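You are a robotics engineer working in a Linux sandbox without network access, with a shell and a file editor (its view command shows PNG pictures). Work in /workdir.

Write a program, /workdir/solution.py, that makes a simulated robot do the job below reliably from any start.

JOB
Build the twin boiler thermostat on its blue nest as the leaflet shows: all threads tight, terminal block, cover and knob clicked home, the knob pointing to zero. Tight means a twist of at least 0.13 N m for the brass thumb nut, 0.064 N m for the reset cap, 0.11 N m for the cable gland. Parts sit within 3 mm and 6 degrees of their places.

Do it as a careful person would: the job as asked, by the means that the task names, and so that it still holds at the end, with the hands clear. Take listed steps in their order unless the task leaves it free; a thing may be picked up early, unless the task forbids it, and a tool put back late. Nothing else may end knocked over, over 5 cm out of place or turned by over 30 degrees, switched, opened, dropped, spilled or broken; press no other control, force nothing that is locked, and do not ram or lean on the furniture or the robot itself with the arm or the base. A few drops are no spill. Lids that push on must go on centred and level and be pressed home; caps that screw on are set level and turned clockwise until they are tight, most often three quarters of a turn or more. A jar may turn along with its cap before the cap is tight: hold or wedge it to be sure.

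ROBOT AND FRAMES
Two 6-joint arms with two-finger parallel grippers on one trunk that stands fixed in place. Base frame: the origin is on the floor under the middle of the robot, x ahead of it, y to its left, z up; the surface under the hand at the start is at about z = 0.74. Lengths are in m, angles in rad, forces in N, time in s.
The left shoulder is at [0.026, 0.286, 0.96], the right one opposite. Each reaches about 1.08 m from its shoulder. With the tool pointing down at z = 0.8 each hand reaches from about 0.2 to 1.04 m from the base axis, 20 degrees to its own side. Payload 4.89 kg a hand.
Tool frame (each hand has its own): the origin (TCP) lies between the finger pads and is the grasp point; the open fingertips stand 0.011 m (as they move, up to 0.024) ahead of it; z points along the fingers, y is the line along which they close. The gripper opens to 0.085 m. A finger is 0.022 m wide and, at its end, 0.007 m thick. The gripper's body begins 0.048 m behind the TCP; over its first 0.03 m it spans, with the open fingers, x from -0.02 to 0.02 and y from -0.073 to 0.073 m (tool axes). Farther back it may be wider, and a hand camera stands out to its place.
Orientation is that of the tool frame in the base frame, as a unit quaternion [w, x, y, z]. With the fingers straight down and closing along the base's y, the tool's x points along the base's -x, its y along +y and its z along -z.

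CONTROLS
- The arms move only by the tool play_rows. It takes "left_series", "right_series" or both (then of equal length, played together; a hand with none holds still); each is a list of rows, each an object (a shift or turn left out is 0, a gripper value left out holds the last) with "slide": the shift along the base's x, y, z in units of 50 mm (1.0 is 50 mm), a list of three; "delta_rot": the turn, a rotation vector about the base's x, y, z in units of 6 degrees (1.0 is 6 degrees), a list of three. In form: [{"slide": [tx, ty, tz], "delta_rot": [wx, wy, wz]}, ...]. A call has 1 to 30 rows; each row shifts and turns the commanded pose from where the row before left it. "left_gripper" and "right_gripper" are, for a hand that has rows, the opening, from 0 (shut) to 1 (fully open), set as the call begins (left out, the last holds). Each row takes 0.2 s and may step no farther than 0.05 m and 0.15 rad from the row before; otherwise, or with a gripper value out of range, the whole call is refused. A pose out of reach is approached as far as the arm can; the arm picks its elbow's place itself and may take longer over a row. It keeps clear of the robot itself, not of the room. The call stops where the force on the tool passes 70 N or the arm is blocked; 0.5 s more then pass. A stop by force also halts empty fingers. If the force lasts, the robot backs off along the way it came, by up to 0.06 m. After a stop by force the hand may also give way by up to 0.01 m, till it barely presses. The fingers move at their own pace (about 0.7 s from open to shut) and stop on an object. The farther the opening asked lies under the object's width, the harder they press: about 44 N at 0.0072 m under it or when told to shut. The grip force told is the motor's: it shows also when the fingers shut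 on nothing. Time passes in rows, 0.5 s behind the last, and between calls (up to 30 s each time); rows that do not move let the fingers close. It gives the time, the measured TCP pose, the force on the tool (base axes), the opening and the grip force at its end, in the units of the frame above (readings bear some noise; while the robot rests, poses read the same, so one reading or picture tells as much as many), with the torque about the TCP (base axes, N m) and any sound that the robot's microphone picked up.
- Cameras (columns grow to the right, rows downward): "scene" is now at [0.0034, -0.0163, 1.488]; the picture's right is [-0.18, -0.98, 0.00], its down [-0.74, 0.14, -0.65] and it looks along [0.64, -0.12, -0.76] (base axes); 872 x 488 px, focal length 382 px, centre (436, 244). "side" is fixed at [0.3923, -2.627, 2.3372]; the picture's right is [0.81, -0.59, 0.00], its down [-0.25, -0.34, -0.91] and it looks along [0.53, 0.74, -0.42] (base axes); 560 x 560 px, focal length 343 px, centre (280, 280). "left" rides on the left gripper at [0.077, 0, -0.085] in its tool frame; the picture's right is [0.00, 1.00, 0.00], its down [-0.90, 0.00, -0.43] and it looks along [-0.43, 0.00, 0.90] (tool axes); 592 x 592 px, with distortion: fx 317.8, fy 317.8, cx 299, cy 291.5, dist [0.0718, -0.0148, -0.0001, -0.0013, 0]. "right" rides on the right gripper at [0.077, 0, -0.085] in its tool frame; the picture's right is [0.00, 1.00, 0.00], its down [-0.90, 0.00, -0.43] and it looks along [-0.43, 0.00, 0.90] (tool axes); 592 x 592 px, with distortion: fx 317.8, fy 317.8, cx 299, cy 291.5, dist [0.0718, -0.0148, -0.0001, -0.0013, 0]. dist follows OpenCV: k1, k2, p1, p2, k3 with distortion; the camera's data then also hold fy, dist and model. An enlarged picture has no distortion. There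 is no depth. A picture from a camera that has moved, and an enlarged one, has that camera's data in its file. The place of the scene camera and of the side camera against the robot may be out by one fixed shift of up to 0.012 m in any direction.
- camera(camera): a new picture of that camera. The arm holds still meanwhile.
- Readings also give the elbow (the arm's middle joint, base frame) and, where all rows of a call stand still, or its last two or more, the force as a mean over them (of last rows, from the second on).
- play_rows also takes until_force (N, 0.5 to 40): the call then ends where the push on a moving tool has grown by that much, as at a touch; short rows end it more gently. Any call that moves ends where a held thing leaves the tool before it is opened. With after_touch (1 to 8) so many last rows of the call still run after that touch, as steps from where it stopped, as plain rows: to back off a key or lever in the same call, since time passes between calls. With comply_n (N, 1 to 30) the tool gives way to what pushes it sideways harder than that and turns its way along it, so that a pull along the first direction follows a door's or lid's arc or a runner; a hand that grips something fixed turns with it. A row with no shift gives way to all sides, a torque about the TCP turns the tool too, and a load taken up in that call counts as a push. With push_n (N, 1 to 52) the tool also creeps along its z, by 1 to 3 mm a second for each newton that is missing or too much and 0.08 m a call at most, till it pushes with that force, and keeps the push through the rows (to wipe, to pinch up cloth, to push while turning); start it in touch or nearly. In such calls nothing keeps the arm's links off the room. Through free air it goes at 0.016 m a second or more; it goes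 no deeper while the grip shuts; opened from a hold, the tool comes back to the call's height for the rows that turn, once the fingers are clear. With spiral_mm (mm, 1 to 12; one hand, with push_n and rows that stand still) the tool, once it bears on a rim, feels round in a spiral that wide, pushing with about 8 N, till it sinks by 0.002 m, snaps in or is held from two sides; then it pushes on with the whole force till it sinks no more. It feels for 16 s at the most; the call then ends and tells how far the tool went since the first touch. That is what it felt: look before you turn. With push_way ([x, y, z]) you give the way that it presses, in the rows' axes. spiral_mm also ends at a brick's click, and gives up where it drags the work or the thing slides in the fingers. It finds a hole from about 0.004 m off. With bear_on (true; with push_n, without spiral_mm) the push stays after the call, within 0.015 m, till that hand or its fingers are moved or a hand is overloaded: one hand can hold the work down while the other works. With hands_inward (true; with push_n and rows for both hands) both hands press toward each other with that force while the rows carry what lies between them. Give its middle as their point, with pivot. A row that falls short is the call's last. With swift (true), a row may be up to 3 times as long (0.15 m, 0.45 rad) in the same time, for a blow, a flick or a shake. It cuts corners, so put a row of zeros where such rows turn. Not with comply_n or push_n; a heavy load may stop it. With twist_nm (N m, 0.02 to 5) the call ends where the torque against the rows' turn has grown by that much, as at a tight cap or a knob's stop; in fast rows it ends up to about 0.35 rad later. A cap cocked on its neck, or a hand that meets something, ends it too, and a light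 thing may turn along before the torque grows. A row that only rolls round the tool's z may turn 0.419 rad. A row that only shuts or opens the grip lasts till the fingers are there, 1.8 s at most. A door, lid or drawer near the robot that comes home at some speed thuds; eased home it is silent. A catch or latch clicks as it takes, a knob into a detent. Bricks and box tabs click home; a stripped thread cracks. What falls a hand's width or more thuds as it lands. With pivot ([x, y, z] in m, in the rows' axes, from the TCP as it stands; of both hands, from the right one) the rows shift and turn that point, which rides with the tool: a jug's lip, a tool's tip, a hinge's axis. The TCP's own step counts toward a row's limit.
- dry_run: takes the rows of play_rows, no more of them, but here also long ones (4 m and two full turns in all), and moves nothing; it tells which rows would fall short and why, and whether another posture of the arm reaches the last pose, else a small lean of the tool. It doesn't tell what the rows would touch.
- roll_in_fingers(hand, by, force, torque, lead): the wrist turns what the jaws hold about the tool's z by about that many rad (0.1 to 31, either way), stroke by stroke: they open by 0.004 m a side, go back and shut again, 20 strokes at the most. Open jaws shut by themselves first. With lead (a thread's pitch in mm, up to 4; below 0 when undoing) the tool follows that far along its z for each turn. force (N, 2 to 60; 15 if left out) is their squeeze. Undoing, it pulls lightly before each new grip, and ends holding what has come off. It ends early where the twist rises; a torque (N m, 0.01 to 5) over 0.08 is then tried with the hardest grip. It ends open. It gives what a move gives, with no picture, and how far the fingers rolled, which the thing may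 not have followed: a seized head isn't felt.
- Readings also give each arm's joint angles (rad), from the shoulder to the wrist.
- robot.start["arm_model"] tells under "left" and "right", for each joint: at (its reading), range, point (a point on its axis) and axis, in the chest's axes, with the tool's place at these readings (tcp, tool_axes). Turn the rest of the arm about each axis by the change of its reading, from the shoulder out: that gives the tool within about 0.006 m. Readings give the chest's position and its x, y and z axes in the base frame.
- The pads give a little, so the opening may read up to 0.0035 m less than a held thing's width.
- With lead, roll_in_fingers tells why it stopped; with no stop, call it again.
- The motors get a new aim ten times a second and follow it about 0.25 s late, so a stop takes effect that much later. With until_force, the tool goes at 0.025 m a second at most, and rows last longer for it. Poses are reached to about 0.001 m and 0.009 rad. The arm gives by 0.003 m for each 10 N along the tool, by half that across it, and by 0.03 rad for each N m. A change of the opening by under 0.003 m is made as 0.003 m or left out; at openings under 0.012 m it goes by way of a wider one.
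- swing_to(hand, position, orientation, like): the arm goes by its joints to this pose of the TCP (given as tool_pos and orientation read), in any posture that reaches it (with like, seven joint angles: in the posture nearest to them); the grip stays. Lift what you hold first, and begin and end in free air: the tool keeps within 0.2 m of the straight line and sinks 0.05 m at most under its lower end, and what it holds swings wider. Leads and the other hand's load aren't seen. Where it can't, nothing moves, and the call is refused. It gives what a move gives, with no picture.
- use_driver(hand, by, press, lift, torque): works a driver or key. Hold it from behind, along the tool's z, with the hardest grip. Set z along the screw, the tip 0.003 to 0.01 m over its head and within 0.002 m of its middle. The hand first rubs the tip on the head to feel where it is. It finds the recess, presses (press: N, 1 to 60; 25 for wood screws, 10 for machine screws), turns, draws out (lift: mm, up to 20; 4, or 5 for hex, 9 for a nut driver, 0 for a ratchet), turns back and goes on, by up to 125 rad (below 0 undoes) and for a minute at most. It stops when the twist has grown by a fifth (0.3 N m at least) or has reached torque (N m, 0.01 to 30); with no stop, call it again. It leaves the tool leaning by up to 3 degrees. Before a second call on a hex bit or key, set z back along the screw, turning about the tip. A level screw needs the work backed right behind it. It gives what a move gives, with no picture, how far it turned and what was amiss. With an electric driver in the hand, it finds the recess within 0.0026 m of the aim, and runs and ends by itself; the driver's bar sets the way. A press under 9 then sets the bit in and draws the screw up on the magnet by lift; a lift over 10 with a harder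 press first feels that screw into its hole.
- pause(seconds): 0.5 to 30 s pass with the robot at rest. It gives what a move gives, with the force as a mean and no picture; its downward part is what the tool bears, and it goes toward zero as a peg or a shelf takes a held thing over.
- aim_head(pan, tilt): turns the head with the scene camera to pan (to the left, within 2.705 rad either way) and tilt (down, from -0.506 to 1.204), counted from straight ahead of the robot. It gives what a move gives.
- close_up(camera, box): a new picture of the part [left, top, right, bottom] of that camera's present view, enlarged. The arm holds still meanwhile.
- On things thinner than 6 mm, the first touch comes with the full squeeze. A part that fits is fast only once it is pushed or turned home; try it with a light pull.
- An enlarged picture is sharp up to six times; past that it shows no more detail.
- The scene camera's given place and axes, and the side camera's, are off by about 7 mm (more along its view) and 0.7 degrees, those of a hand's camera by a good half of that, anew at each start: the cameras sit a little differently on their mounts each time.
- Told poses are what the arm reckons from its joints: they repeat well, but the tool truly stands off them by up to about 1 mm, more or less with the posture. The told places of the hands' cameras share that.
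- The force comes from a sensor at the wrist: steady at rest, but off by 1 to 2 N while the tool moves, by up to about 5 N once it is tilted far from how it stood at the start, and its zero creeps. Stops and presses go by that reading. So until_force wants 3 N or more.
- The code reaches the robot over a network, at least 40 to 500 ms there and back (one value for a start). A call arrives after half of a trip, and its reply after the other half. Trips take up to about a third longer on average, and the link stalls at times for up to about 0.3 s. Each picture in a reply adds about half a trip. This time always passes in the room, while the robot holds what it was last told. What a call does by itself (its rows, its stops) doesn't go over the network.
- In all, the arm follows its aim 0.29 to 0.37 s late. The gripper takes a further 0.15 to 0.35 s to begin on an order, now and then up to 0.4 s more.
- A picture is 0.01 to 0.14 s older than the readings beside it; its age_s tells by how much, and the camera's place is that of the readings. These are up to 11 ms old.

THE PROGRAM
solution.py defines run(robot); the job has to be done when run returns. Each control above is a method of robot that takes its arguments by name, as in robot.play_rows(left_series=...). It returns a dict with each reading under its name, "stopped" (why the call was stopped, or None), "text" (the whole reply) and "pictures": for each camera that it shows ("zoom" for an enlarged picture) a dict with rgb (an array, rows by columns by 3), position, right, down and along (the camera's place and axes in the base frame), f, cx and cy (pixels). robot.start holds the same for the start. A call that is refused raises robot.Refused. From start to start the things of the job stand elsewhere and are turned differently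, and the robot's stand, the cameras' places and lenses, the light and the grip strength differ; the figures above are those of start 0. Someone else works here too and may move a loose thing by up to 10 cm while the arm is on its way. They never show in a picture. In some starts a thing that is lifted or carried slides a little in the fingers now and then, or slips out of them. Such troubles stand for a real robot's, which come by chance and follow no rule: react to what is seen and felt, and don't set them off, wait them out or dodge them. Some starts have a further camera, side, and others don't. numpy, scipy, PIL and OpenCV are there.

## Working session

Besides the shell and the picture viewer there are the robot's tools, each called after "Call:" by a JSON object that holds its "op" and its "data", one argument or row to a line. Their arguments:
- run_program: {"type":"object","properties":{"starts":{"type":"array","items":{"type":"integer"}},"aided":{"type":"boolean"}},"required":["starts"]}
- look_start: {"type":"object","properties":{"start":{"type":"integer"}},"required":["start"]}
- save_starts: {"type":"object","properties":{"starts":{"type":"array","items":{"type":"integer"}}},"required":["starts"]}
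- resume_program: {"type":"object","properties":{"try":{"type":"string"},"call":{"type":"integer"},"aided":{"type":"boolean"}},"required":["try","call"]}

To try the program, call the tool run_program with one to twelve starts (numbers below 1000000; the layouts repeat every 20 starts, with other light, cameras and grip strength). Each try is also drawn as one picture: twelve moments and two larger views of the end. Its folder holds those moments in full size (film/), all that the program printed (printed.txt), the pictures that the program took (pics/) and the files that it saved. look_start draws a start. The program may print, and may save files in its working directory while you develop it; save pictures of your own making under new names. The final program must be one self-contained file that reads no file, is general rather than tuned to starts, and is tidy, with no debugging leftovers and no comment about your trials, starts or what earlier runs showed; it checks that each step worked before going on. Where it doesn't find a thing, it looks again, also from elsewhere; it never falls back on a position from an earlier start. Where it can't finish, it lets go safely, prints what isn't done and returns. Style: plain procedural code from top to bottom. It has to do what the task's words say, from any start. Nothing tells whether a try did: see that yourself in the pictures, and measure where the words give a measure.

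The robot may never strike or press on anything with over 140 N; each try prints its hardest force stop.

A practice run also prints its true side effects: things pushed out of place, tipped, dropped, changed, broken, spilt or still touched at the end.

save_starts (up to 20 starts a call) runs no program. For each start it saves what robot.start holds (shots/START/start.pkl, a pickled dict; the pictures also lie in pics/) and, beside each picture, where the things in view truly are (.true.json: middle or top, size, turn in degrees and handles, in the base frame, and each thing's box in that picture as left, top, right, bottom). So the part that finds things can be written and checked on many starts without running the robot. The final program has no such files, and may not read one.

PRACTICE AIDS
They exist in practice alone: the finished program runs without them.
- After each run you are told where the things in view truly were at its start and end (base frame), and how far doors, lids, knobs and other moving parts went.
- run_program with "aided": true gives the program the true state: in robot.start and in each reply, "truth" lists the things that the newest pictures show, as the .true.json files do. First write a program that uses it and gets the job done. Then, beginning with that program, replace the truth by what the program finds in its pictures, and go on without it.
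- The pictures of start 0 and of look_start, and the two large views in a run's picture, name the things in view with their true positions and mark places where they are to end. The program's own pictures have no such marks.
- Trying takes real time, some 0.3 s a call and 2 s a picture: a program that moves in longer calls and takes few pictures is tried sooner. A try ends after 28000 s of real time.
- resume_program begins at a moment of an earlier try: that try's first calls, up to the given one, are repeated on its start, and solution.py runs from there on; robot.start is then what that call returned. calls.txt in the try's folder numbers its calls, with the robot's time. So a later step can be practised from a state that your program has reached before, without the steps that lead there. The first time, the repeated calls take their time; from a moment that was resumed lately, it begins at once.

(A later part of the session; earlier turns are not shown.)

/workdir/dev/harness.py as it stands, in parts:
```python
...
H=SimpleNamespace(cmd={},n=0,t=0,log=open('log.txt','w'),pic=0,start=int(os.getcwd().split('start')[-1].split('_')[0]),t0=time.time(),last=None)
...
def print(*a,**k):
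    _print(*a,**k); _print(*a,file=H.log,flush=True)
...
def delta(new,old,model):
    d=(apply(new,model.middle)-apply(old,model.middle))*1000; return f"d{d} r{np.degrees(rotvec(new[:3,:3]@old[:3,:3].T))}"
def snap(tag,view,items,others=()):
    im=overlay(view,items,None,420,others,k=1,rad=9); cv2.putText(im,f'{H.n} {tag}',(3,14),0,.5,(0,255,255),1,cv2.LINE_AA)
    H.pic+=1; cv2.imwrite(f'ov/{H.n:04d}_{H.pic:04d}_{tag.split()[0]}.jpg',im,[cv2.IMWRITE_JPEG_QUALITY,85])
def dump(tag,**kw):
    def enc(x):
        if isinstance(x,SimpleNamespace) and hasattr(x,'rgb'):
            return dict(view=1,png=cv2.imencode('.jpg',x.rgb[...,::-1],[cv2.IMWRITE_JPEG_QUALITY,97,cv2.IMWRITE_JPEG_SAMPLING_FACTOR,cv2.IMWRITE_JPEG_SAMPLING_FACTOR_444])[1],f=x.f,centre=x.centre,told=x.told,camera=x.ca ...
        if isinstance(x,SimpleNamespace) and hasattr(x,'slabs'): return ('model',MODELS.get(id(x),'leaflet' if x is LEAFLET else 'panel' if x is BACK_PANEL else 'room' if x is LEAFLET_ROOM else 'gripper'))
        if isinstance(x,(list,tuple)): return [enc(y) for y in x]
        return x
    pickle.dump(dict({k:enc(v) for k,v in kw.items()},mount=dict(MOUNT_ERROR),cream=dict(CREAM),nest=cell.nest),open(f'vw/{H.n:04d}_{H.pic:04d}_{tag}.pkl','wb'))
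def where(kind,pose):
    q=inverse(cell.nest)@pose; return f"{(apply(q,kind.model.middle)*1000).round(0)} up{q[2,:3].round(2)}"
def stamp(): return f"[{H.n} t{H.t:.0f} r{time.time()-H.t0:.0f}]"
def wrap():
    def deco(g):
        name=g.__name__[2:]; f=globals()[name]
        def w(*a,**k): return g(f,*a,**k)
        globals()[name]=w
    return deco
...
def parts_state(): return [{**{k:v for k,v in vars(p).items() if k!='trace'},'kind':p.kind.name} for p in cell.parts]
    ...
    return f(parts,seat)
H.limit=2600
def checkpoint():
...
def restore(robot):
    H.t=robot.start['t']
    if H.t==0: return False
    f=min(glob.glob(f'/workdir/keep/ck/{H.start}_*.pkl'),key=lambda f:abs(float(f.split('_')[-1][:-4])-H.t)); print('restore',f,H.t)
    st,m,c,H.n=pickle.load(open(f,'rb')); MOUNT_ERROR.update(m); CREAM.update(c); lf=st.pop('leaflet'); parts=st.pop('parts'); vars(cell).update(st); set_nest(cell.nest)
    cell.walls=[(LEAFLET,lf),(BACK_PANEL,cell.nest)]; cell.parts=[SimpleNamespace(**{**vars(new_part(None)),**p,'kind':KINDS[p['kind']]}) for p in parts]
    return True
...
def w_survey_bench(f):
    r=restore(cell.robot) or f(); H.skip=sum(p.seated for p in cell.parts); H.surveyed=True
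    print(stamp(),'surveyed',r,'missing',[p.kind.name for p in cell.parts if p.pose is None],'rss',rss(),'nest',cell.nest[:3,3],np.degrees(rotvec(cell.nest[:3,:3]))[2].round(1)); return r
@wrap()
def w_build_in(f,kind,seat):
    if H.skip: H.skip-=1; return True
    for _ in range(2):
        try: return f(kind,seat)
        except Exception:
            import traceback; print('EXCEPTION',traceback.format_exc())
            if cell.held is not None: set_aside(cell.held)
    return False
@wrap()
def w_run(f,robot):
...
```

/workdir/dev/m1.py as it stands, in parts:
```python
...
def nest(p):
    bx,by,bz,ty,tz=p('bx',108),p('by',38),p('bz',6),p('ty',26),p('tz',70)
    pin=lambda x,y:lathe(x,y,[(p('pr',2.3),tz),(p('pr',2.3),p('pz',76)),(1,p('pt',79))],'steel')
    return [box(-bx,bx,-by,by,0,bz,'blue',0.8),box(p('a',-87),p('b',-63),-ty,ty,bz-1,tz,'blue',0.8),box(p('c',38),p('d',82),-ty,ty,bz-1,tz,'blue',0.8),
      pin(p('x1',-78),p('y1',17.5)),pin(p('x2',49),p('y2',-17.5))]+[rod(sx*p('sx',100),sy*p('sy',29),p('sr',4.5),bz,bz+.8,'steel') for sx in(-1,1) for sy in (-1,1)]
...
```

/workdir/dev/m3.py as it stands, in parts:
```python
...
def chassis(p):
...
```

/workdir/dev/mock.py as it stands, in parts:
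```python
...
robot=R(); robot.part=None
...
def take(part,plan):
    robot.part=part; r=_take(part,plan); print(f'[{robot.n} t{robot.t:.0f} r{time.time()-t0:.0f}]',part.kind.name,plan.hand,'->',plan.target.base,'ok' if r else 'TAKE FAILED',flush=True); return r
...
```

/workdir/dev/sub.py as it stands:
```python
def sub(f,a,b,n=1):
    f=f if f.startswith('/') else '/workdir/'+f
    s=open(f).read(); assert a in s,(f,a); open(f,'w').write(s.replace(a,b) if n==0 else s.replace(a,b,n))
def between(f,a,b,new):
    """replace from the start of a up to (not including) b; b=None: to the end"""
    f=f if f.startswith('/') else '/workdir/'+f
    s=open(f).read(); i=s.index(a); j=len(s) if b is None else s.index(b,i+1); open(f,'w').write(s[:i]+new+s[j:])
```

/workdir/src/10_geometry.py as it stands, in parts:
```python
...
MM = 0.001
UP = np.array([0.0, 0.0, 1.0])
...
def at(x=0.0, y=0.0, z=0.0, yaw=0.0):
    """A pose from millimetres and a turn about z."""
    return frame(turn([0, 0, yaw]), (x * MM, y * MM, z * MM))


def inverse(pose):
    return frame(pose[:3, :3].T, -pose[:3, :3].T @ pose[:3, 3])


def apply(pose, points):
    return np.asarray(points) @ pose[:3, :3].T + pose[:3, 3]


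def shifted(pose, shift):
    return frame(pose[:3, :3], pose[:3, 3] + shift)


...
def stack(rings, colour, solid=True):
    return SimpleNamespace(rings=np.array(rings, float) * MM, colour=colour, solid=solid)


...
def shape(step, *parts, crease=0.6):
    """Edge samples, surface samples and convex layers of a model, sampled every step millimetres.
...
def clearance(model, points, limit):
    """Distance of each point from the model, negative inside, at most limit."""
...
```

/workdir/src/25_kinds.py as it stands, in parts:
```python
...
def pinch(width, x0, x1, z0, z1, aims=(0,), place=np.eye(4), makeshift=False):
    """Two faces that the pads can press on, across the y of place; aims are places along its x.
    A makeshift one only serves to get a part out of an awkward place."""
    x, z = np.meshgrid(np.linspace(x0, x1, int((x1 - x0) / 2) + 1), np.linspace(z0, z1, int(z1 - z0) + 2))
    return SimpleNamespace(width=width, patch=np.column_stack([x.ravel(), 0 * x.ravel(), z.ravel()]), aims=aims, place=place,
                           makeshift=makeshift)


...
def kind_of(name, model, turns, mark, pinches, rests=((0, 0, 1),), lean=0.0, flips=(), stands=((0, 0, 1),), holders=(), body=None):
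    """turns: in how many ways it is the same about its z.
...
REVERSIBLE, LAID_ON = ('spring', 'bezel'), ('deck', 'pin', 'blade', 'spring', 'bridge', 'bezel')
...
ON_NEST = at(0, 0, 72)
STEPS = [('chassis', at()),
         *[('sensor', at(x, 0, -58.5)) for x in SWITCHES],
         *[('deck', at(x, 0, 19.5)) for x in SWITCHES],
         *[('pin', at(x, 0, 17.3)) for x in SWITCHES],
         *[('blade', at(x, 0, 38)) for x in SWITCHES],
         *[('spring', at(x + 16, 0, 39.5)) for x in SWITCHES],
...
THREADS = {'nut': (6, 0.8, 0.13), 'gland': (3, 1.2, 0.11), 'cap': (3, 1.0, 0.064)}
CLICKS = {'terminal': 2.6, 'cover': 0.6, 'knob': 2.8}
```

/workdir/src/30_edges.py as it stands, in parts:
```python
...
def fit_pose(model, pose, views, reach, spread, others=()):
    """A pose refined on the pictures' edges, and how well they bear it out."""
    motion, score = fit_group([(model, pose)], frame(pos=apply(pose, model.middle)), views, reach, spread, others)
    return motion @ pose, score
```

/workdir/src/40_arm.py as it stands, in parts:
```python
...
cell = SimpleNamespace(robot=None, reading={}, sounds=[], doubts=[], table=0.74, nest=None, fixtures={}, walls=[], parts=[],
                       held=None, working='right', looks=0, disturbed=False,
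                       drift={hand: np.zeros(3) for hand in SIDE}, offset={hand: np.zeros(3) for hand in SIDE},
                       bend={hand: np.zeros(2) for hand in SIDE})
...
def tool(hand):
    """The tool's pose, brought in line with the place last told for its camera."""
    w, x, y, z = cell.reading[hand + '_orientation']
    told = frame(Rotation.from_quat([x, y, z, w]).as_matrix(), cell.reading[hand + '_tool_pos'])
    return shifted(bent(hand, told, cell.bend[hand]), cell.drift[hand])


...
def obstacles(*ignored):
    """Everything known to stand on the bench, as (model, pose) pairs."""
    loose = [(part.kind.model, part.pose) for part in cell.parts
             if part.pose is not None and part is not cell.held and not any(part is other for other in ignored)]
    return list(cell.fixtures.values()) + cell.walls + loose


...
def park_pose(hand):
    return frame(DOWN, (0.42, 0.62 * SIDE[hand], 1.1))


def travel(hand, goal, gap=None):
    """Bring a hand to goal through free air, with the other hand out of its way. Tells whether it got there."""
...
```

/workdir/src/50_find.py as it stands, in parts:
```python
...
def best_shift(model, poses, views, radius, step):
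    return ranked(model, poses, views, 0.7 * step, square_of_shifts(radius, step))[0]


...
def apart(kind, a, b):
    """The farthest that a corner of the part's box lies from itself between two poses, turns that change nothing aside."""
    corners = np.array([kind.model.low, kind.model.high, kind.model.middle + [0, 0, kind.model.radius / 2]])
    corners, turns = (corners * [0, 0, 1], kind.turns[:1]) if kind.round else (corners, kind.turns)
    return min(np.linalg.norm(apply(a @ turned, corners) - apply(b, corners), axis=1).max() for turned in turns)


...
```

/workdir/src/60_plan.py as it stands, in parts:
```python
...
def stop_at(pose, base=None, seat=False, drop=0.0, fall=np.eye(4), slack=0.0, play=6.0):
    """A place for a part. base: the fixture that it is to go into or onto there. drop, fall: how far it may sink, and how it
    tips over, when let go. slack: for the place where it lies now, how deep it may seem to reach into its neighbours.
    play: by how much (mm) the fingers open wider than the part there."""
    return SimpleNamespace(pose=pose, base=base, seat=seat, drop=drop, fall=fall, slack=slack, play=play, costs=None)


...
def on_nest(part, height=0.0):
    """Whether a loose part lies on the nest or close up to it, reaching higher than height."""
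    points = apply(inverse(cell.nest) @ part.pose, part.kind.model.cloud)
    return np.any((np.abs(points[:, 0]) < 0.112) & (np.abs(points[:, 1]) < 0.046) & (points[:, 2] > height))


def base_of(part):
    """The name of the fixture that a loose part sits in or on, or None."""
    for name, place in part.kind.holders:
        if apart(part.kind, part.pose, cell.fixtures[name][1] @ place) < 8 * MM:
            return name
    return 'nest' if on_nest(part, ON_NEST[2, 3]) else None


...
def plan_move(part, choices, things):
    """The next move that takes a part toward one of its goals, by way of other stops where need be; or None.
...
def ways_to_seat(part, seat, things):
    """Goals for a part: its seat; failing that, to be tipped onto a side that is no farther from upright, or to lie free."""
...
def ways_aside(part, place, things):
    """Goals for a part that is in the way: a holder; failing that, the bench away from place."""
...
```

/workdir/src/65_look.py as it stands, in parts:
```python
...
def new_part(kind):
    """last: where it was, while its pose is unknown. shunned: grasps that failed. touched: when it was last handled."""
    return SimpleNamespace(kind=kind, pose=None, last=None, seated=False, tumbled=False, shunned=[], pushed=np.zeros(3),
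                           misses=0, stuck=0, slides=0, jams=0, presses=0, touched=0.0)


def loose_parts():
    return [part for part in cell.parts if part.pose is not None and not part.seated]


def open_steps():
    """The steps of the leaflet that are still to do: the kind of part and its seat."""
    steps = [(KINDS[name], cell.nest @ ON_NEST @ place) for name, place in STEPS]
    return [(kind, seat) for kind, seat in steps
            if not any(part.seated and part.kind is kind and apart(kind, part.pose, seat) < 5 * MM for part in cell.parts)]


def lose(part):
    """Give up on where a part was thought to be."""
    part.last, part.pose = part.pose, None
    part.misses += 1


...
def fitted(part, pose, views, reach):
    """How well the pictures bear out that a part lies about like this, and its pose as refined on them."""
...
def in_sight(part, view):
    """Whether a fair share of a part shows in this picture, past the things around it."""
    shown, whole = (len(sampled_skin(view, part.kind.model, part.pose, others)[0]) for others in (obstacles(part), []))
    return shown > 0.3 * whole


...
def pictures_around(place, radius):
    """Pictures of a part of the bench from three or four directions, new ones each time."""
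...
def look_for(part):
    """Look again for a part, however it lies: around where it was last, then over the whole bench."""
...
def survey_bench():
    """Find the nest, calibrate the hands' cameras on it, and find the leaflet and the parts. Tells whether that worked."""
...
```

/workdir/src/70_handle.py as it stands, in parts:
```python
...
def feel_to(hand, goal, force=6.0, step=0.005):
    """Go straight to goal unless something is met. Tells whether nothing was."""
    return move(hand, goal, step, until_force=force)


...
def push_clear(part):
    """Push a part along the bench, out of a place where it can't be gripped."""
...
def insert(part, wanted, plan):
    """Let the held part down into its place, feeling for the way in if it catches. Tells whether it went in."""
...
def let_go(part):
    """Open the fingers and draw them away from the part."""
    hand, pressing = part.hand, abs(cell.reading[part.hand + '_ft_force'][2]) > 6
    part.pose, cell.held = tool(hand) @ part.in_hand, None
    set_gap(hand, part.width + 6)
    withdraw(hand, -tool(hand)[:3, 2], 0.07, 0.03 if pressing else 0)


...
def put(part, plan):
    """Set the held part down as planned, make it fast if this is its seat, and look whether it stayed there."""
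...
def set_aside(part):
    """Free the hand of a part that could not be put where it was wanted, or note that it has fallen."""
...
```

```bash
cd /workdir && cat src/20_models.py && sed -n 110,225p src/10_geometry.py && grep -n "disturbed" -r src dev | head; grep -n "\.share\|\.index\b" src/*.py dev/*.py | head
```

```text
# ---------------------------------------------------------------- fixtures and parts, in millimetres


def peg(x, y, radius, z0, z1, colour):
    return lathe(x, y, [(radius, z0), (radius, z1 - radius), (radius / 2, z1)], colour)


def bolts(z, *places):
    return [part for x, y in places for part in (rod(x, y, 5, z, z + 0.8, 'steel'), rod(x, y, 3.9, z + 0.8, z + 3.6, 'steel'))]


def stud(x, y, z, radius, colour):
    """A round bar that reaches from -x to x."""
    steps = np.linspace(0.3, np.pi - 0.3, 6)
    return stack([[(-x, y - half, level), (x, y - half, level), (x, y + half, level), (-x, y + half, level)]
                  for half, level in zip(radius * np.sin(steps), z - radius * np.cos(steps))], colour)


def wedge(depth, height):
    return stack([[(-212, y, z), (212, y, z), (212, depth - y, z), (-212, depth - y, z)]
                  for y, z in ((0, 0), (0.53 * height, height))], 'paper')


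def rest_block(inner, outer):
    return shape(2, box(-inner, inner, -7, 7, 0, 2.5, 'cream'), *bolts(2.5, (8 - inner, 0), (inner - 8, 0)),
                 *[box(a, b, -18, 18, 0, 10, 'cream', 0.8) for a, b in ((-outer, -inner), (inner, outer))])


NEST = shape(2.5, box(-108.1, 108.1, -38.5, 38.5, 0, 8.2, 'blue', 0.8), box(-85.9, -62.1, -25.8, 25.8, 7, 72, 'blue', 0.8),
             box(38.1, 81.8, -25.8, 25.8, 7, 72, 'blue', 0.8), peg(-76, 17, 2.45, 72, 81, 'steel'),
             peg(50, -18, 2.45, 72, 81, 'steel'), *bolts(8, (-100, -28), (-100, 28), (100, -28), (100, 28)))
RACK = shape(2.5, box(-70, 70, -20.1, 20.1, 60.3, 72, 'cream'), bore(-35, 0, 4.8, 60.3, 72), bore(35, 0, 4.8, 60.3, 72),
             box(-70, -62, -20.1, 20.1, 0, 60.3, 'cream'), box(62, 70, -20.1, 20.1, 0, 60.3, 'cream'),
             box(-84, -70, -9, 9, 0, 2.6, 'steel'), box(70, 84, -9, 9, 0, 2.6, 'steel'), *bolts(2.6, (-78, 0), (78, 0)))
PIN_CUPS = shape(2, box(-18.2, 18.2, -50.2, 50.2, 0, 2.5, 'cream'), *[rod(0, y, 8.85, 2.5, 25, 'cream') for y in (-25, 25)],
                 *[bore(0, y, 2.85, 10, 25) for y in (-25, 25)], *bolts(2.5, (0, -43), (0, 43)))
GLAND_RING = shape(1.5, box(-13.2, 13.2, -26.2, 26.2, 0, 2.3, 'cream'), rod(0, 0, 10.8, 2.3, 10.7, 'cream'),
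                   bore(0, 0, 6.1, 2.3, 10.7), *bolts(2.3, (0, -19), (0, 19)))
SPRING_PEGS = shape(2, box(-50.2, 50.2, -14.2, 14.2, 0, 2.8, 'cream'), *[peg(x, 0, 1.8, 2.8, 9.5, 'steel') for x in (-25, 25)],
                    *bolts(2.8, (-42, 0), (42, 0)))
LEAFLET = shape(6, wedge(280, 262))
LEAFLET_FOOT = shape(4, wedge(40, 25), box(-240, 240, -25, 30, -1, 0, 'bench'))
LEAFLET_ROOM = shape(12, box(-230, 290, 200, 300, 0, 130, 'paper'), box(-230, 290, 250, 400, 0, 300, 'paper'))
BACK_PANEL = shape(12, box(-640, 640, 485, 500, 0, 700, 'cream'))
BENCH_FRONT = -0.21
WHOLE_BENCH = np.array([-0.62, BENCH_FRONT]), np.array([0.62, 0.4])
FIXTURES = {'nest': (NEST, at()), 'rack': (RACK, at(-235, 80)), 'pin cups': (PIN_CUPS, at(-385, -50)),
            'gland ring': (GLAND_RING, at(325, -125)), 'spring pegs': (SPRING_PEGS, at(215, -30)),
            'bridge rest': (rest_block(36, 44), at(10, -125)), 'chassis rest': (rest_block(56, 64), at(-235, -125))}

SWITCHES, POSTS = (-36, 12), (-72, 48)
CHASSIS = shape(
    2, box(-88, 88, -29, 29, 0, 4, 'steel'), bore(-76, 17, 2.7, 0, 4), bore(50, -18, 2.7, 0, 4),
    *[part for x in SWITCHES for part in (rod(x, 0, 9.4, 4, 7, 'steel'), bore(x, 0, 6.2, 6.8, 7))],
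    *[rod(x + dx, y, 3.1, 4, 19.5, 'steel') for x in SWITCHES for dx in (-16, 16) for y in (-18, 18)],
    *[peg(x + dx, 18, 1.9, 19.5, 33.8, 'steel') for x in SWITCHES for dx in (-16, 16)],
    *[part for x in POSTS for part in (rod(x, 0, 3.85, 4, 54.2, 'steel'), peg(x, 0, 2.5, 54.2, 66, 'brass'))],
    *[box(x - 0.8, x + 0.8, -15, 15, 4, 5, 'steel') for x in (61.4, 80.6)],
    *[box(x - 5, x + 5, y - 1.2, y + 1.2, 4, 8.5, 'steel') for x in (-64, 64) for y in (-24.8, 24.8)],
    *[box(x - 1.2, x + 1.2, -8, 8, 4, 8.5, 'steel') for x in (-83.8, 83.8)])
SENSOR = shape(1.5, lathe(0, 0, [(1.5, -0.2), (3.25, 2.1), (3.25, 38.8), (1.15, 42.7), (1.15, 58.6)], 'copper'),
               lathe(0, 0, [(2.4, 58.6), (4, 61.1), (4, 65.5)], 'brass'), lathe(0, 0, [(17, 65.5), (18, 66.5), (18, 72.6), (17, 73.6)], 'steel'),
               lathe(0, 0, [(13.5, 73.6), (12, 73.9)], 'steel'), rod(0, 0, 3.8, 73.9, 75.7, 'steel'), crease=0.75)
DECK = shape(1.5, box(-22, 22, -24, 24, 0, 10, 'cream'), bore(0, 0, 2.9, 0, 10),
             *[part for s in (-1, 1) for part in (bore(16 * s, 18, 2.3, 0, 10), rod(16 * s, 0, 3.5, 10, 18.2, 'cream'),
                                                  box(11 * s - 3, 11 * s + 3, -22, -11, 10, 10.8, 'brass'),
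                                                  rod(11 * s, -16.5, 2.5, 10.8, 11.4, 'dark'))],
             peg(-16, 0, 1.93, 18.2, 26, 'steel'), peg(16, 0, 1.93, 18.2, 31, 'green'))
PIN = shape(0.8, lathe(0, 0, [(1.2, 0), (2.45, 1.9), (2.45, 13.1)], 'red'), rod(0, 0, 5.8, 13.1, 20.8, 'red'))
BLADE = shape(1, box(-22, 22, -8.5, 8.5, 0, 1.3, 'copper'), box(-22, 22, -8.5, -7.1, 1.3, 8.2, 'copper'),
              box(-22, 22, 7.1, 8.5, 1.3, 8.2, 'copper'), rod(0, 0, 2.7, 1.3, 2.6, 'steel'),
              bore(-16, 0, 2.8, 0, 1.3), bore(16, 0, 2.8, 0, 1.3))
SPRING = shape(0.8, rod(0, 0, 4.8, 0, 13.3, 'green'), bore(0, 0, 3.65, 0, 13.3))
TERMINAL = shape(1.2, box(-8, 8, -20, 20, 0, 15.7, 'blue', 1),
                 *[part for y in (-15, -5, 5, 15) for part in (rod(0, y, 3.35, 15.7, 16.1, 'dark'), stud(8.2, y, 7, 2.6, 'brass'))])
BRIDGE = shape(1.5, box(-70, 70, -15.6, 15.6, 0, 2.2, 'steel'), bore(-60, 0, 2.95, 0, 2.2), bore(60, 0, 2.95, 0, 2.2),
               box(-40, 40, -15.6, -13.6, 2.2, 8.3, 'steel'), box(-40, 40, 13.6, 15.6, 2.2, 8.3, 'steel'),
               rod(-24, 0, 5.85, 2.2, 7.8, 'brass', 6), peg(-24, 0, 2.9, 7.8, 37, 'brass'),
               rod(24, 0, 5.85, 2.2, 7.8, 'steel', 6), peg(24, 0, 2.85, 7.8, 30, 'red'))
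NUT = shape(1, rod(0, 0, 6.6, 0, 1.8, 'brass'), lathe(0, 0, [(9.6, 1.8), (9.9, 2.4), (9.9, 9.6), (9.5, 10.5)], 'brass'),
            bore(0, 0, 2.87, 0, 10.5))
COVER = shape(2.5, box(-88, 88, -29, 29, 69, 71.2, 'grey'), *[box(-87.5, 87.5, y - 1, y + 1, 0, 69, 'grey') for y in (-28, 28)],
              *[box(x - 1, x + 1, -28.5, 28.5, 0, 69, 'grey') for x in (-87, 87)],
              rod(-36, 0, 15, 71.2, 73.6, 'grey'), bore(-36, 0, 4.3, 69, 73.6), rod(12, 0, 6.4, 71.2, 77, 'grey'),
              bore(12, 0, 4, 69, 77), rod(65, 0, 10.8, 71.2, 73.3, 'grey'), bore(65, 0, 5.9, 69, 73.3))
GLAND = shape(1, lathe(0, 0, [(4.4, 0), (5.4, 1.5), (5.4, 6)], 'white'), rod(0, 0, 12.6, 6, 11, 'white', 6),
              rod(0, 0, 8.9, 11, 14, 'white'), lathe(0, 0, [(11.4, 14), (11.4, 24.3), (8.5, 29.1)], 'white'),
              bore(0, 0, 4.4, 24.3, 29.1))
GLAND.corners = GLAND.corners[np.linalg.norm(GLAND.corners[:, :2], axis=1) < 12 * MM]  # It rests on its round body.
CAP = shape(1, rod(0, 0, 10.4, 0, 15.4, 'red'), bore(0, 0, 6.9, 0, 2))
BEZEL = shape(1.2, rod(0, 0, 22, 0, 7.2, 'steel'), bore(0, 0, 15.5, 0, 7.2))
KNOB = shape(1.2, rod(0, 0, 14.15, 0, 20.9, 'dark'), box(1.9, 15, -1.3, 1.3, 20.7, 21.4, 'white'),
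             box(13.5, 15, -1.3, 1.3, 1, 20.7, 'white'), bore(0, 0, 4.3, 0, 2))

def stack_edges(part):
    """Ends of each edge and the normals of the two faces that meet in it."""
    rings, sides = part.rings, stack_normals(part.rings) * (1 if part.solid else -1)
    cap = np.tile(UP, (1, rings.shape[1], 1))
    faces = np.concatenate([-cap, sides, cap])
    edges = np.stack([rings, np.roll(rings, -1, axis=1), faces[:-1], faces[1:]], axis=2).reshape(-1, 4, 3)
    if not part.solid:
        return edges
    ribs = np.stack([rings[:-1], rings[1:], np.roll(sides, 1, axis=1), sides], axis=2).reshape(-1, 4, 3)
    return np.concatenate([edges, ribs])


def stack_slabs(part):
    """The stack's convex layers as (bounding planes, corners, colour)."""
    slabs = []
    for low, high, normals in zip(part.rings, part.rings[1:], stack_normals(part.rings)):
        if high[0, 2] - low[0, 2] > 0.05 * MM:
            planes = np.tile([0.0, 0.0, 1.0, -high[0, 2]], (26, 1))
            planes[1] = [0.0, 0.0, -1.0, low[0, 2]]
            planes[2:2 + len(low)] = np.column_stack([normals, -np.sum(normals * low, axis=1)])
            slabs.append((planes, np.concatenate([low, high]), part.colour))
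    return slabs


def stack_skin(part, step, rng):
    """Points strewn evenly over the stack's surface, with their normals."""
    rings = np.concatenate([np.broadcast_to(part.rings[:1].mean(axis=1), part.rings[:1].shape), part.rings,
                            np.broadcast_to(part.rings[-1:].mean(axis=1), part.rings[:1].shape)])
    following = np.roll(rings, -1, axis=1)
    corners = np.concatenate([np.stack([rings[:-1], following[:-1], following[1:]], axis=2),
                              np.stack([rings[:-1], following[1:], rings[1:]], axis=2)]).reshape(-1, 3, 3)
    normals = np.cross(corners[:, 1] - corners[:, 0], corners[:, 2] - corners[:, 0])
    area = np.cumsum(np.linalg.norm(normals, axis=1) / 2)
    count = int(area[-1] / step ** 2) + 1
    chosen = np.searchsorted(area, (np.arange(count) + 0.5) * area[-1] / count)
    return np.einsum('nk,nkj->nj', rng.dirichlet([1, 1, 1], count), corners[chosen]), unit(normals[chosen])


def shape(step, *parts, crease=0.6):
    """Edge samples, surface samples and convex layers of a model, sampled every step millimetres.
    An edge counts as sharp where the cosine between its faces' normals is under crease."""
    step *= MM
    edges = np.concatenate([stack_edges(part) for part in parts])
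    length = np.linalg.norm(edges[:, 1] - edges[:, 0], axis=1)
    count = np.ceil(length / step + 1e-6).astype(int)
    index = np.repeat(np.arange(len(edges)), count)
    share = np.concatenate([(np.arange(n) + 0.5) / n for n in count])[:, None]
    planes, slabs, paints = zip(*[slab for part in parts if part.solid for slab in stack_slabs(part)])
    corners = np.concatenate(slabs)
    model = SimpleNamespace(
        pieces=parts, step=step, index=index, share=share, low=corners.min(axis=0), high=corners.max(axis=0),
        points=edges[index, 0] * (1 - share) + edges[index, 1] * share,
        tangents=unit(edges[index, 1] - edges[index, 0]), faces=edges[index, 2:], weights=(length / count / step)[index],
        sharp=np.sum(edges[index, 2] * edges[index, 3], axis=1) < crease,
        planes=np.array(planes), slabs=slabs, paints=paints, corners=corners, templates={},
        centres=np.array([c.mean(axis=0) for c in slabs]),
        radii=np.array([np.linalg.norm(c - c.mean(axis=0), axis=1).max() for c in slabs]))
    model.middle = (model.low + model.high) / 2
    model.radius = np.linalg.norm(corners - model.middle, axis=1).max()
    rng = np.random.default_rng(0)
    skins = [(*stack_skin(part, step, rng), part.colour) for part in parts if part.solid]
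    skin, normals = np.concatenate([s[0] for s in skins]), np.concatenate([s[1] for s in skins])
    colours = np.concatenate([[s[2]] * len(s[0]) for s in skins])
    keep = clearance(model, skin + 0.2 * MM * normals, MM) > 0
    for part in parts:
        if not part.solid:
            low, high = part.rings[0].mean(axis=0), part.rings[-1].mean(axis=0)
            wide = np.linalg.norm(part.rings[0, 0] - low)
            keep &= (np.linalg.norm(skin[:, :2] - low[:2], axis=1) > wide) | (skin[:, 2] < low[2] - 0.1 * MM) \
                | (skin[:, 2] > high[2] + 0.1 * MM)
    model.skin, model.normals, model.colours = skin[keep], normals[keep], colours[keep]
    model.cloud = np.concatenate([model.skin, model.points[model.sharp]])
    return model


def resting_sides(model):
    """The directions, in a model's frame, that can point up when it lies on a flat top."""
    planes, middle = ConvexHull(model.corners).equations, model.skin.mean(axis=0)
    feet = middle - (planes[:, :3] @ middle + planes[:, 3])[:, None] * planes[:, :3]
    return -planes[(feet @ planes[:, :3].T + planes[:, 3]).max(axis=1) < 0.02 * MM, :3]


def squared_distances(a, b):
    return np.sum(a * a, axis=1)[:, None] - 2 * a @ b.T + np.sum(b * b, axis=1)


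def clearance(model, points, limit):
    """Distance of each point from the model, negative inside, at most limit."""
    result = np.full(len(points), limit, float)
    near = np.flatnonzero(np.all((points > model.low - limit) & (points < model.high + limit), axis=1))
    for some in np.array_split(near, len(near) // 2000 + 1):
        i, s = np.nonzero(squared_distances(points[some], model.centres) < (model.radii + limit) ** 2)
        planes = model.planes[s]
        depth = np.einsum('nkj,nj->nk', planes[..., :3], points[some[i]]) + planes[..., 3]
        np.minimum.at(result, some[i], depth.max(axis=1))
    return result


def hidden(model, points, eye, shrink=0.3 * MM):
    """Which points the model hides from the eye; all in the model's frame."""
    way = points - eye
    far = np.linalg.norm(way, axis=1)
    way /= far[:, None]
    centres = model.centres - eye
    along = way @ centres.T
    i, s = np.nonzero((np.sum(centres ** 2, axis=1) - along ** 2 < model.radii ** 2)
                      & (along - model.radii < far[:, None]))
    outside = (model.planes[..., :3] @ eye + model.planes[..., 3] + shrink)[s]
    slope = np.einsum('nkj,nj->nk', model.planes[s, :, :3], way[i]) + 1e-12
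    crossing = -outside / slope
    enter = np.where(slope < 0, crossing, 0).max(axis=1)
    leave = np.where(slope > 0, crossing, far[i, None]).min(axis=1)
    result = np.zeros(len(points), bool)
    result[i[enter < np.minimum(leave, far[i])]] = True
    return result
src/80_job.py:28:    cell.parts, cell.disturbed = parts, True
src/80_job.py:33:    built, seat, cell.disturbed = [part for part in cell.parts if part.seated], cell.nest @ ON_NEST, False
src/80_job.py:50:    return cell.disturbed and any(part.seated for part in cell.parts) \
src/40_arm.py:13:                       held=None, working='right', looks=0, disturbed=False,
src/50_find.py:231:            cv2.fillConvexPoly(taken[COLOURS.index(paint)], hull, 1)
src/50_find.py:235:    pale, grow = [COLOURS.index(colour) for colour in PALE], 2 * int(view.f / 900 + 1) + 1
src/50_find.py:243:    pitch, layer = max(3 * MM, size / 4), COLOURS.index(colour)
src/55_bench.py:9:    places, blue = np.stack([x, y, np.full_like(x, cell.table + 0.02)], axis=-1), colour_maps(view)[COLOURS.index('blue')] / np.float32(100)
src/60_plan.py:397:    maps, hand = skylines(things, 0.005), list(SIDE).index(part.hand)
dev/dropper.py:60:            part,seat=nest_drop(name,rng); pickle.dump(dict(state(),index=[p is part for p in cell.parts].index(True)),open(f,'wb'))
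dev/fallen.py:11:    world(L); i=[n for n,_ in STEPS].index(name); i+=STEPS[i+1:i+2] and STEPS[i+1][0]==name or 0
dev/harness.py:6:_src=open('/workdir/dev/env.py').read(); exec(_src[_src.index('def overlay'):_src.index('def rectify')])
dev/harness.py:96:    if m is None: print(' ',stamp(),'NO PLAN',part.kind.name,where(part.kind,part.pose),f'{time.time()-t:.0f}s'); dump('noplan',parts=parts_state(),leaflet=cell.walls[0][1],index=[p is part for p in cell.parts].index(True))
dev/mock.py:74:        pickle.dump(dict(parts=[{**{k:v for k,v in vars(p).items() if k!='trace'},'kind':p.kind.name} for p in cell.parts],leaflet=cell.walls[0][1],index=[p is parts[0] for p in cell.parts].index(True),nest=cell.nest),open(f,'wb'))
```

```bash
cd /workdir && cat > src/80_job.py <<'EOF'


# ---------------------------------------------------------------- checking what is built


def assembly(built):
    """The parts that are built together, as one part with the frame of the chassis."""
    names, back = [part.kind.name for part in built], inverse(cell.nest @ ON_NEST)
    model = shape(2, *[stack(apply(back @ part.pose, piece.rings) / MM, piece.colour, piece.solid)
                       for part in built for piece in part.kind.model.pieces])
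    if 'cover' in names:
        spot = pinch(58, -80, 80, 4, 75, (0, -12))
    elif 'nut' in names:
        spot = pinch(31.2, -52, 28, 54.2, 62.5, [-12])
    else:
        spot = pinch(58, -40, 20, -3, 4, (0, -12))
    return new_part(kind_of('assembly', model, 1, ('steel', 30, (0, 0, 2)), [spot]))


def shifted_on_nest(whole, seat, views, others):
    """Measure where the assembly is. Tells whether it has left its seat, and how well the pictures bear out that it is there."""
    model = whole.kind.model
    guess = best_shift(model, [seat @ at(yaw=yaw) for yaw in np.arange(-0.39, 0.4, 0.03)], views, 0.03, 0.003)
    (_, in_place), (whole.pose, score) = (fit_pose(model, pose, views, reach, [0.7 * reach] * 3 + [10 * reach] * 3, others)
                                          for pose, reach in ((seat, 1.4 * MM), (guess, 6 * MM)))
    return score > max(in_place + 0.1, 0.35) and apart(whole.kind, whole.pose, seat) > 4 * MM, in_place


def put_back(whole, seat):
    """Lift the assembly back onto the pegs of the nest."""
    parts, cell.parts, whole.slides = cell.parts, [whole, *[part for part in cell.parts if not part.seated]], 3
    plan = plan_move(whole, [[stop_at(seat, 'nest', True)]], obstacles(whole))
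    if plan and plan.target.seat and take(whole, plan):
        put(whole, plan)
    if cell.held:
        goal = seat @ inverse(whole.in_hand)
        if travel(whole.hand, shifted(goal, 0.03 * UP)):
            feel_to(whole.hand, goal)
        let_go(whole)
    cell.parts, whole.seated = parts, False


def check_build():
    """Look whether what is built is still in place. Put it back if it was moved as a whole, and note parts that came off."""
    built, seat, cell.disturbed = [part for part in cell.parts if part.seated], cell.nest @ ON_NEST, False
    whole, others = assembly(built), obstacles(*built)
    for _ in range(5):
        views = pictures_around(seat[:3, 3], 0.11)
        moved, in_place = shifted_on_nest(whole, seat, views, others)
        if not moved:
            break
        put_back(whole, seat)
    else:
        cell.doubts.append('the assembly was not seen back on the pegs of the nest')
    for part in built if in_place > 0.3 and not moved else ():
        near = [view for view in views if in_sight(part, view)]
        if part.kind.name in LAID_ON and len(near) > 1 and fitted(part, part.pose, near, 1.4 * MM)[0] < 0.3:
            part.seated, part.tumbled = False, True
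            lose(part)


def check_due():
    """Whether something may have knocked against what is built, and nothing that has fallen can now be hiding it."""
    return cell.disturbed and any(part.seated for part in cell.parts) \
        and not any(part.tumbled if part.pose is None else on_nest(part) for part in cell.parts if not part.seated)


# ---------------------------------------------------------------- the job


def move_away(part, place):
    things = obstacles(part)
    return plan_move(part, ways_aside(part, place, things), things)


def next_move(parts, seat):
    """The part to move next, and how: first what lies on the nest, then one of these parts, else what hems them in."""
    for other in loose_parts():
        plan = not any(other is part for part in parts[:1]) and on_nest(other) and move_away(other, cell.nest[:3, 3])
        if plan:
            return other, plan
    for part in parts:
        plan = plan_move(part, ways_to_seat(part, seat, obstacles(part)), obstacles(part))
        if plan:
            return part, plan
    points = apply(parts[0].pose, parts[0].kind.model.cloud[::5])
    others = [other for other in loose_parts() if other is not parts[0]]
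    gaps = [clearance(other.kind.model, apply(inverse(other.pose), points), 0.07).min() for other in others]
    for i in np.argsort(gaps)[:np.sum(np.array(gaps) < 0.07)]:
        plan = move_away(others[i], points.mean(axis=0))
        if plan:
            return others[i], plan
    return None, None


def advance(kind, seat):
    """Make one move toward having a part of this kind in that seat; if there is none, look again. Tells whether there was one."""
    wanted = [part for part in cell.parts if part.kind is kind and not part.seated]
    parts = sorted([part for part in wanted if part.pose is not None], key=lambda part: (base_of(part) is None, -part.touched))
    for part in parts if kind.name not in THREADS and kind.name not in CLICKS else ():
        if apart(kind, part.pose, seat) < 2 * MM:
            part.pose, part.seated = seat, True
            return True
    part, plan = next_move(parts, seat) if parts else (None, None)
    if plan is None:
        if parts:
            if parts[0].stuck:
                push_clear(parts[0])
            parts[0].stuck = min(parts[0].stuck + 1, 2)
            lose(parts[0])
        look_for((parts or wanted)[0])
        return False
    cell.disturbed |= on_nest(part)
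    if not (take(part, plan) and put(part, plan)):
        cell.disturbed |= np.linalg.norm((tool(plan.hand) - cell.nest)[:2, 3]) < 0.2
    if cell.held is not None:
        set_aside(cell.held)
    return True


def follow_leaflet():
    """Work through the steps in their order, until all are done or one has taken too many attempts."""
    effort = np.zeros(len(STEPS) + 1)
    while effort.max() < 36:
        for part in cell.parts:
            if part.pose is None and part.last is not None:
                look_for(part)
        steps = open_steps()
        if check_due():
            check_build()
        elif steps:
            effort[len(steps)] += 1 if advance(*steps[0]) else 4
        else:
            break


def run(robot):
    cell.robot, cell.reading = robot, dict(robot.start)
    try:
        if survey_bench():
            follow_leaflet()
    except robot.Refused as refusal:
        print('The robot refused a call:', refusal)
        if cell.held is not None:
            set_aside(cell.held)
    travel(cell.working, park_pose(cell.working))
    if not cell.parts:
        print('Nothing is done: the nest was not found.')
    elif open_steps():
        print('Not done:', ', '.join(kind.name for kind, _ in open_steps()))
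    elif not cell.doubts:
        print('The thermostat is built.')
    for doubt in cell.doubts:
        print('Not sure to be done:', doubt)
EOF
python - <<'EOF'
import sys; sys.path.insert(0,'/workdir/dev')
from sub import sub
sub('/workdir/src/10_geometry.py',"pieces=parts, step=step, index=index, share=share, low","pieces=parts, step=step, low")
sub('/workdir/dev/harness.py',"H.skip=sum(p.seated for p in cell.parts); ","")
sub('/workdir/dev/harness.py','''def w_build_in(f,kind,seat):
    if H.skip: H.skip-=1; return True
    for _ in range(2):
        try: return f(kind,seat)
        except Exception:
            import traceback; print('EXCEPTION',traceback.format_exc())
            if cell.held is not None: set_aside(cell.held)
    return False
''','''def w_follow_leaflet(f):
    for _ in range(3):
        try: return f()
        except Exception:
            import traceback; print('EXCEPTION',traceback.format_exc())
            if cell.held is not None: set_aside(cell.held)
@wrap()
def w_shifted_on_nest(f,whole,seat,views,others):
    t=time.time(); r=f(whole,seat,views,others); dump('check',views=views,parts=parts_state(),leaflet=cell.walls[0][1])
    for v in views: snap('check',v,[(whole.kind.model,whole.pose)],others)
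    print('   ',stamp(),'CHECK moved',r[0],f'in place {r[1]:.2f}',delta(whole.pose,seat,whole.kind.model),len(views),'views',f'{time.time()-t:.0f}s'); return r
@wrap()
def w_check_build(f):
    before=[p.seated for p in cell.parts]; f()
    for p,b in zip(cell.parts,before):
        if b and not p.seated: print('    CAME OFF',p.kind.name,where(p.kind,p.last))
''')
sub('/workdir/dev/harness.py',"    r=restore(cell.robot) or f();","    r=restore(cell.robot) or f(); cell.disturbed|=H.disturbed;")
sub('/workdir/dev/harness.py',"H.limit=2600","H.limit=2600; H.disturbed=False")
EOF
cat dev/mock.py; cat dev/seatcheck.py; cat dev/vw.py; grep -n "model.index\|m.index\|\.share" dev/*.py | head -5
```

```text
"""logic smoke test: kinematic fake robot, vision stubbed, random failures"""
exec(open('/workdir/dev/env.py').read())
import random,collections
L=int(sys.argv[1]); P=float(sys.argv[2]); random.seed(int(sys.argv[3]) if len(sys.argv)>3 else 0)
bad=lambda k=1:random.random()<P*k
class R:
    class Refused(Exception): pass
    def __init__(s):
        s.start=pickle.load(open(f'/workdir/shots/{L}/start.pkl','rb')); s.t=0; s.n=0; s.turned=0
        s.T={h:frame(Rotation.from_quat(np.roll(s.start[h+'_orientation'],-1)).as_matrix(),s.start[h+'_tool_pos']) for h in SIDE}; s.gap={h:.085 for h in SIDE}
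    def rep(s,stopped=None,tq=0,**k):
        s.n+=1; r=dict(stopped=stopped,t=s.t,pictures={},**k)
        for h in SIDE: r.update({h+'_tool_pos':s.T[h][:3,3].tolist(),h+'_orientation':np.roll(Rotation.from_matrix(s.T[h][:3,:3]).as_quat(),1).tolist(),h+'_finger_gap':s.gap[h],h+'_ft_force':[0,0,0],h+'_wrist_torque':[0,0,tq]})
        return r
    def play_rows(s,**a):
        h='left' if 'left_series' in a else 'right'; rows=a[h+'_series']; assert 1<=len(rows)<=30; st=None; s.t+=.7+.2*len(rows); json.dumps(a)
        if h+'_gripper' in a:
            g=a[h+'_gripper']*.085; p=cell.held or s.part
            s.gap[h]=g if p is None or g>p.width*MM else 0 if s.gap[h]==0 or bad(.3) and not cell.held else p.width*MM
        for r in rows:
            d=np.array(r['slide'])*.05; w=np.radians(6*np.array(r['delta_rot'])); roll=np.linalg.norm(np.cross(w,s.T[h][:3,2]))<1e-3 and np.linalg.norm(d)<1e-6
            assert np.linalg.norm(d)<=.05 and np.linalg.norm(w)<=(.419 if roll else .15),(d,w)
            s.T[h]=frame(turn(w)@s.T[h][:3,:3],s.T[h][:3,3]+d)
            if 'twist_nm' in a:
                s.turned+=np.linalg.norm(w)
                if s.turned>THREADS[cell.held.kind.name][0]*6.28 or bad(.02): st='twist'; break
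        if cell.held is None: s.turned=0
        if 'until_force' in a and sys._getframe(5).f_code.co_name in('insert','press_on'):
            s.T[h][2,3]+=.007+(.008 if bad(2) else 0); st='force'
        elif 'until_force' in a and bad(.2): st='force'
        if cell.held and 'until_force' not in a and len(rows)>4 and 'twist_nm' not in a and bad(.1): s.gap[h]=0; st='left the tool'; print('   DROP')
        if 'spiral_mm' in a and bad(5): s.T[h][2,3]-=.008
        return s.rep(st,.2 if cell.held and s.gap[h]<(cell.held.width+1)*MM and (s.turned>THREADS.get(cell.held.kind.name,(99,))[0]*6.28 or bad(.1)) else 0,**({'heard':'snap'} if 'push_n' in a and not bad(4) else {}))
    def roll_in_fingers(s,**a): json.dumps(a); assert abs(a['by'])<=31; print('   undo',a); s.turned=0; return s.rep()
    def close_up(s,camera,box):
        s.t+=.3; E=s.T[camera]@CAMERA_MOUNT; json.dumps(box); assert min(box)>=0 and max(box)<=592
        r=s.rep(); r['pictures']={'zoom':dict(rgb=np.zeros((8,8,3),np.uint8),position=E[:3,3],right=E[:3,0],down=E[:3,1],along=E[:3,2],f=600,cx=4,cy=4)}; return r
robot=R(); robot.part=None
if os.path.exists(f'/workdir/keep/survey/state{L}.pkl'):
    _d=pickle.load(open(f'/workdir/keep/survey/state{L}.pkl','rb')); lf,found,N=_d['leaflet'],_d['parts'],_d['nest']; cal={h:(0,N) for h in SIDE}
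else: cal=pickle.load(open(f'/workdir/keep/survey/cal{L}.pkl','rb')); lf,found=pickle.load(open(f'/workdir/keep/survey/found{L}.pkl','rb'))
calibrate=lambda h,v:(print('cal',h,len(v)) or cal[h][1],np.zeros(2),.7); balance=lambda h,v:0; find_leaflet=lambda v:lf; find_nest=lambda v:cal['right'][1]
fit_pose_real=fit_pose
def refit(kind,pose,views,*a): return pose,(.2 if bad(.5) else .8)
best_alike=lambda k,p,*a:p; colour_score=lambda *a:1; in_sight=lambda *a:not bad(); traced=lambda *a:None; nudged=lambda p,v:p.pose; views_of=lambda *a:[]
def look_in_hand(p):
    if bad(): p.in_hand=at(z=2.5)@p.in_hand
    return holding(p) and not bad(.3)
_fg=fit_group
def fit_group(things,*a): return _fg(things,*a) if not cell.parts else (np.eye(4),.8)
def search(kind,views,low,high,known,anyhow=False):
    assert len(views)>=2,len(views)
    for n,p in found:
        if n==kind.name and overlap(kind.model,p,known)<.003 and not any(np.allclose(p[:2,3],q[:2,3],atol=.003) for m,q in known if m is kind.model):
            return SimpleNamespace(pose=p,edges=.7,score=1) if not bad() else None
_take=take
def take(part,plan):
    robot.part=part; r=_take(part,plan); print(f'[{robot.n} t{robot.t:.0f} r{time.time()-t0:.0f}]',part.kind.name,plan.hand,'->',plan.target.base,'ok' if r else 'TAKE FAILED',flush=True); return r
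for _n in('push_clear','set_aside','look_for','press_on','move_away','pictures_around','bench_pictures'):
    def _w(f,n):
        def g(*a): r=f(*a); print('   ',n,a[0].kind.name if a and hasattr(a[0],'kind') else '',len(r) if isinstance(r,list) else ''); return r
        return g
    globals()[_n]=_w(globals()[_n],_n)
_rt=route
def route(*a):
    r=_rt(*a)
    if r is None: print('    noroute',a[0],posture(a[0],np.array(a[1:3]))[0].round(2).tolist())
    return r
_nm=next_move
def next_move(parts,seat):
    r=_nm(parts,seat)
    if r[1] is None or r[0].kind is not parts[0].kind:
        f=f'/tmp/noplan{L}_{robot.n}.pkl'; print('    dump',f)
        pickle.dump(dict(parts=[{**{k:v for k,v in vars(p).items() if k!='trace'},'kind':p.kind.name} for p in cell.parts],leaflet=cell.walls[0][1],index=[p is parts[0] for p in cell.parts].index(True),nest=cell.nest),open(f,'wb'))
    return r
t0=time.time(); run(robot)
import resource; print('rss',resource.getrusage(0).ru_maxrss//1024)
"""scores of seated parts (present) and of the next step's part (absent) in look_for's pictures near the nest"""
exec(open('/workdir/dev/vw.py').read())
out=[]
for f in sorted(glob.glob('/workdir/runs/0[12][5634]_*/vw/*_stock.pkl')):
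    if not any(r in f for r in('015_','016_','023_','024_')): continue
    raw=pickle.load(open(f,'rb'))
    if len(raw['views'])>5 or np.abs((raw['low']+raw['high'])/2).max()>.12: continue
    d=loadvw(f); cell.walls=[(LEAFLET,raw['leaflet']),(BACK_PANEL,cell.nest)]
    cell.parts=[SimpleNamespace(**{**vars(new_part(None)),**p,'kind':KINDS[p['kind']]}) for p in raw['parts']]
    n=sum(p.seated for p in cell.parts)
    if n<2 or '024_start86' in f and d.n>450: continue
    ghost=new_part(KINDS[STEPS[n][0]]); ghost.pose=cell.nest@ON_NEST@STEPS[n][1]; line=''
    for p in [q for q in cell.parts if q.seated]+[ghost]:
        near=[v for v in d.views if in_sight(p,v)]
        if len(near)<2 or p.kind.name in THREADS or p.kind.name in CLICKS: continue
        o=obstacles(p); q,e=fit_pose(p.kind.model,p.pose,near,1.4*MM,[.001]*3+[.02]*3,o); c=colour_score(p.kind,q,near,o)
        out.append((p.kind.name,p is ghost,e,c,f))
pickle.dump(out,open('/tmp/seat.pkl','wb'))
print(len({o[4] for o in out}),'dumps')
for name in KINDS:
    for g in(False,True):
        a=np.array([o[2:4] for o in out if o[0]==name and o[1]==g])
        if len(a): print(name,'ABSENT' if g else 'there',len(a),'edges',np.quantile(a[:,0],[0,.1,.5,1]).round(2),'colours',np.quantile(a[:,1],[0,.1,.5,1]).round(2))
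exec(open('/workdir/dev/env.py').read())
def model_of(n): return KINDS[n].model if n in KINDS else FIXTURES[n][0] if n in FIXTURES else {'leaflet':LEAFLET,'panel':BACK_PANEL,'room':LEAFLET_ROOM}[n]
def loadvw(f):
    d=pickle.load(open(f,'rb')); MOUNT_ERROR.update(d['mount']); CREAM.update(d['cream']); set_nest(d['nest']); cell.table=d['nest'][2,3]
    def dec(x,gap=0):
        if isinstance(x,dict) and x.get('view'):
            v=SimpleNamespace(**x); v.rgb=cv2.imdecode(x['png'],1)[...,::-1].copy(); v.cache={}; v.whole=None; v.blockers=dec(x['blockers'],x['gap'])
            if np.allclose(v.told,CAMERA_MOUNT): v.told=CAMERA_MOUNT
            return v
        if isinstance(x,tuple) and x[0]=='model': return gripper_shape(round(gap),6) if x[1]=='gripper' else model_of(x[1])
        if isinstance(x,list): return [dec(y,gap) for y in x]
        return x
    out=SimpleNamespace(**{k:dec(v) for k,v in d.items()}); out.name=f.split('_')[-1][:-4]; out.n=int(os.path.basename(f)[:4]); out.f=f
    return out
def files(run,name='*'): return sorted(glob.glob(f'/workdir/runs/{run}*/vw/*_{name}.pkl'))
dev/pfit.py:50:                y=x.copy(); y[it['o']+6+k]+=1e-5; e=edges_of(setp(it,y)); dP.append(e[md.index,0]*(1-md.share)+e[md.index,1]*md.share)
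dev/pfit2.py:27:                y=x.copy(); y[it['o']+6+k]+=1e-5; e=edges_of(setp(it,y)); dP.append(e[md.index,0]*(1-md.share)+e[md.index,1]*md.share)
```

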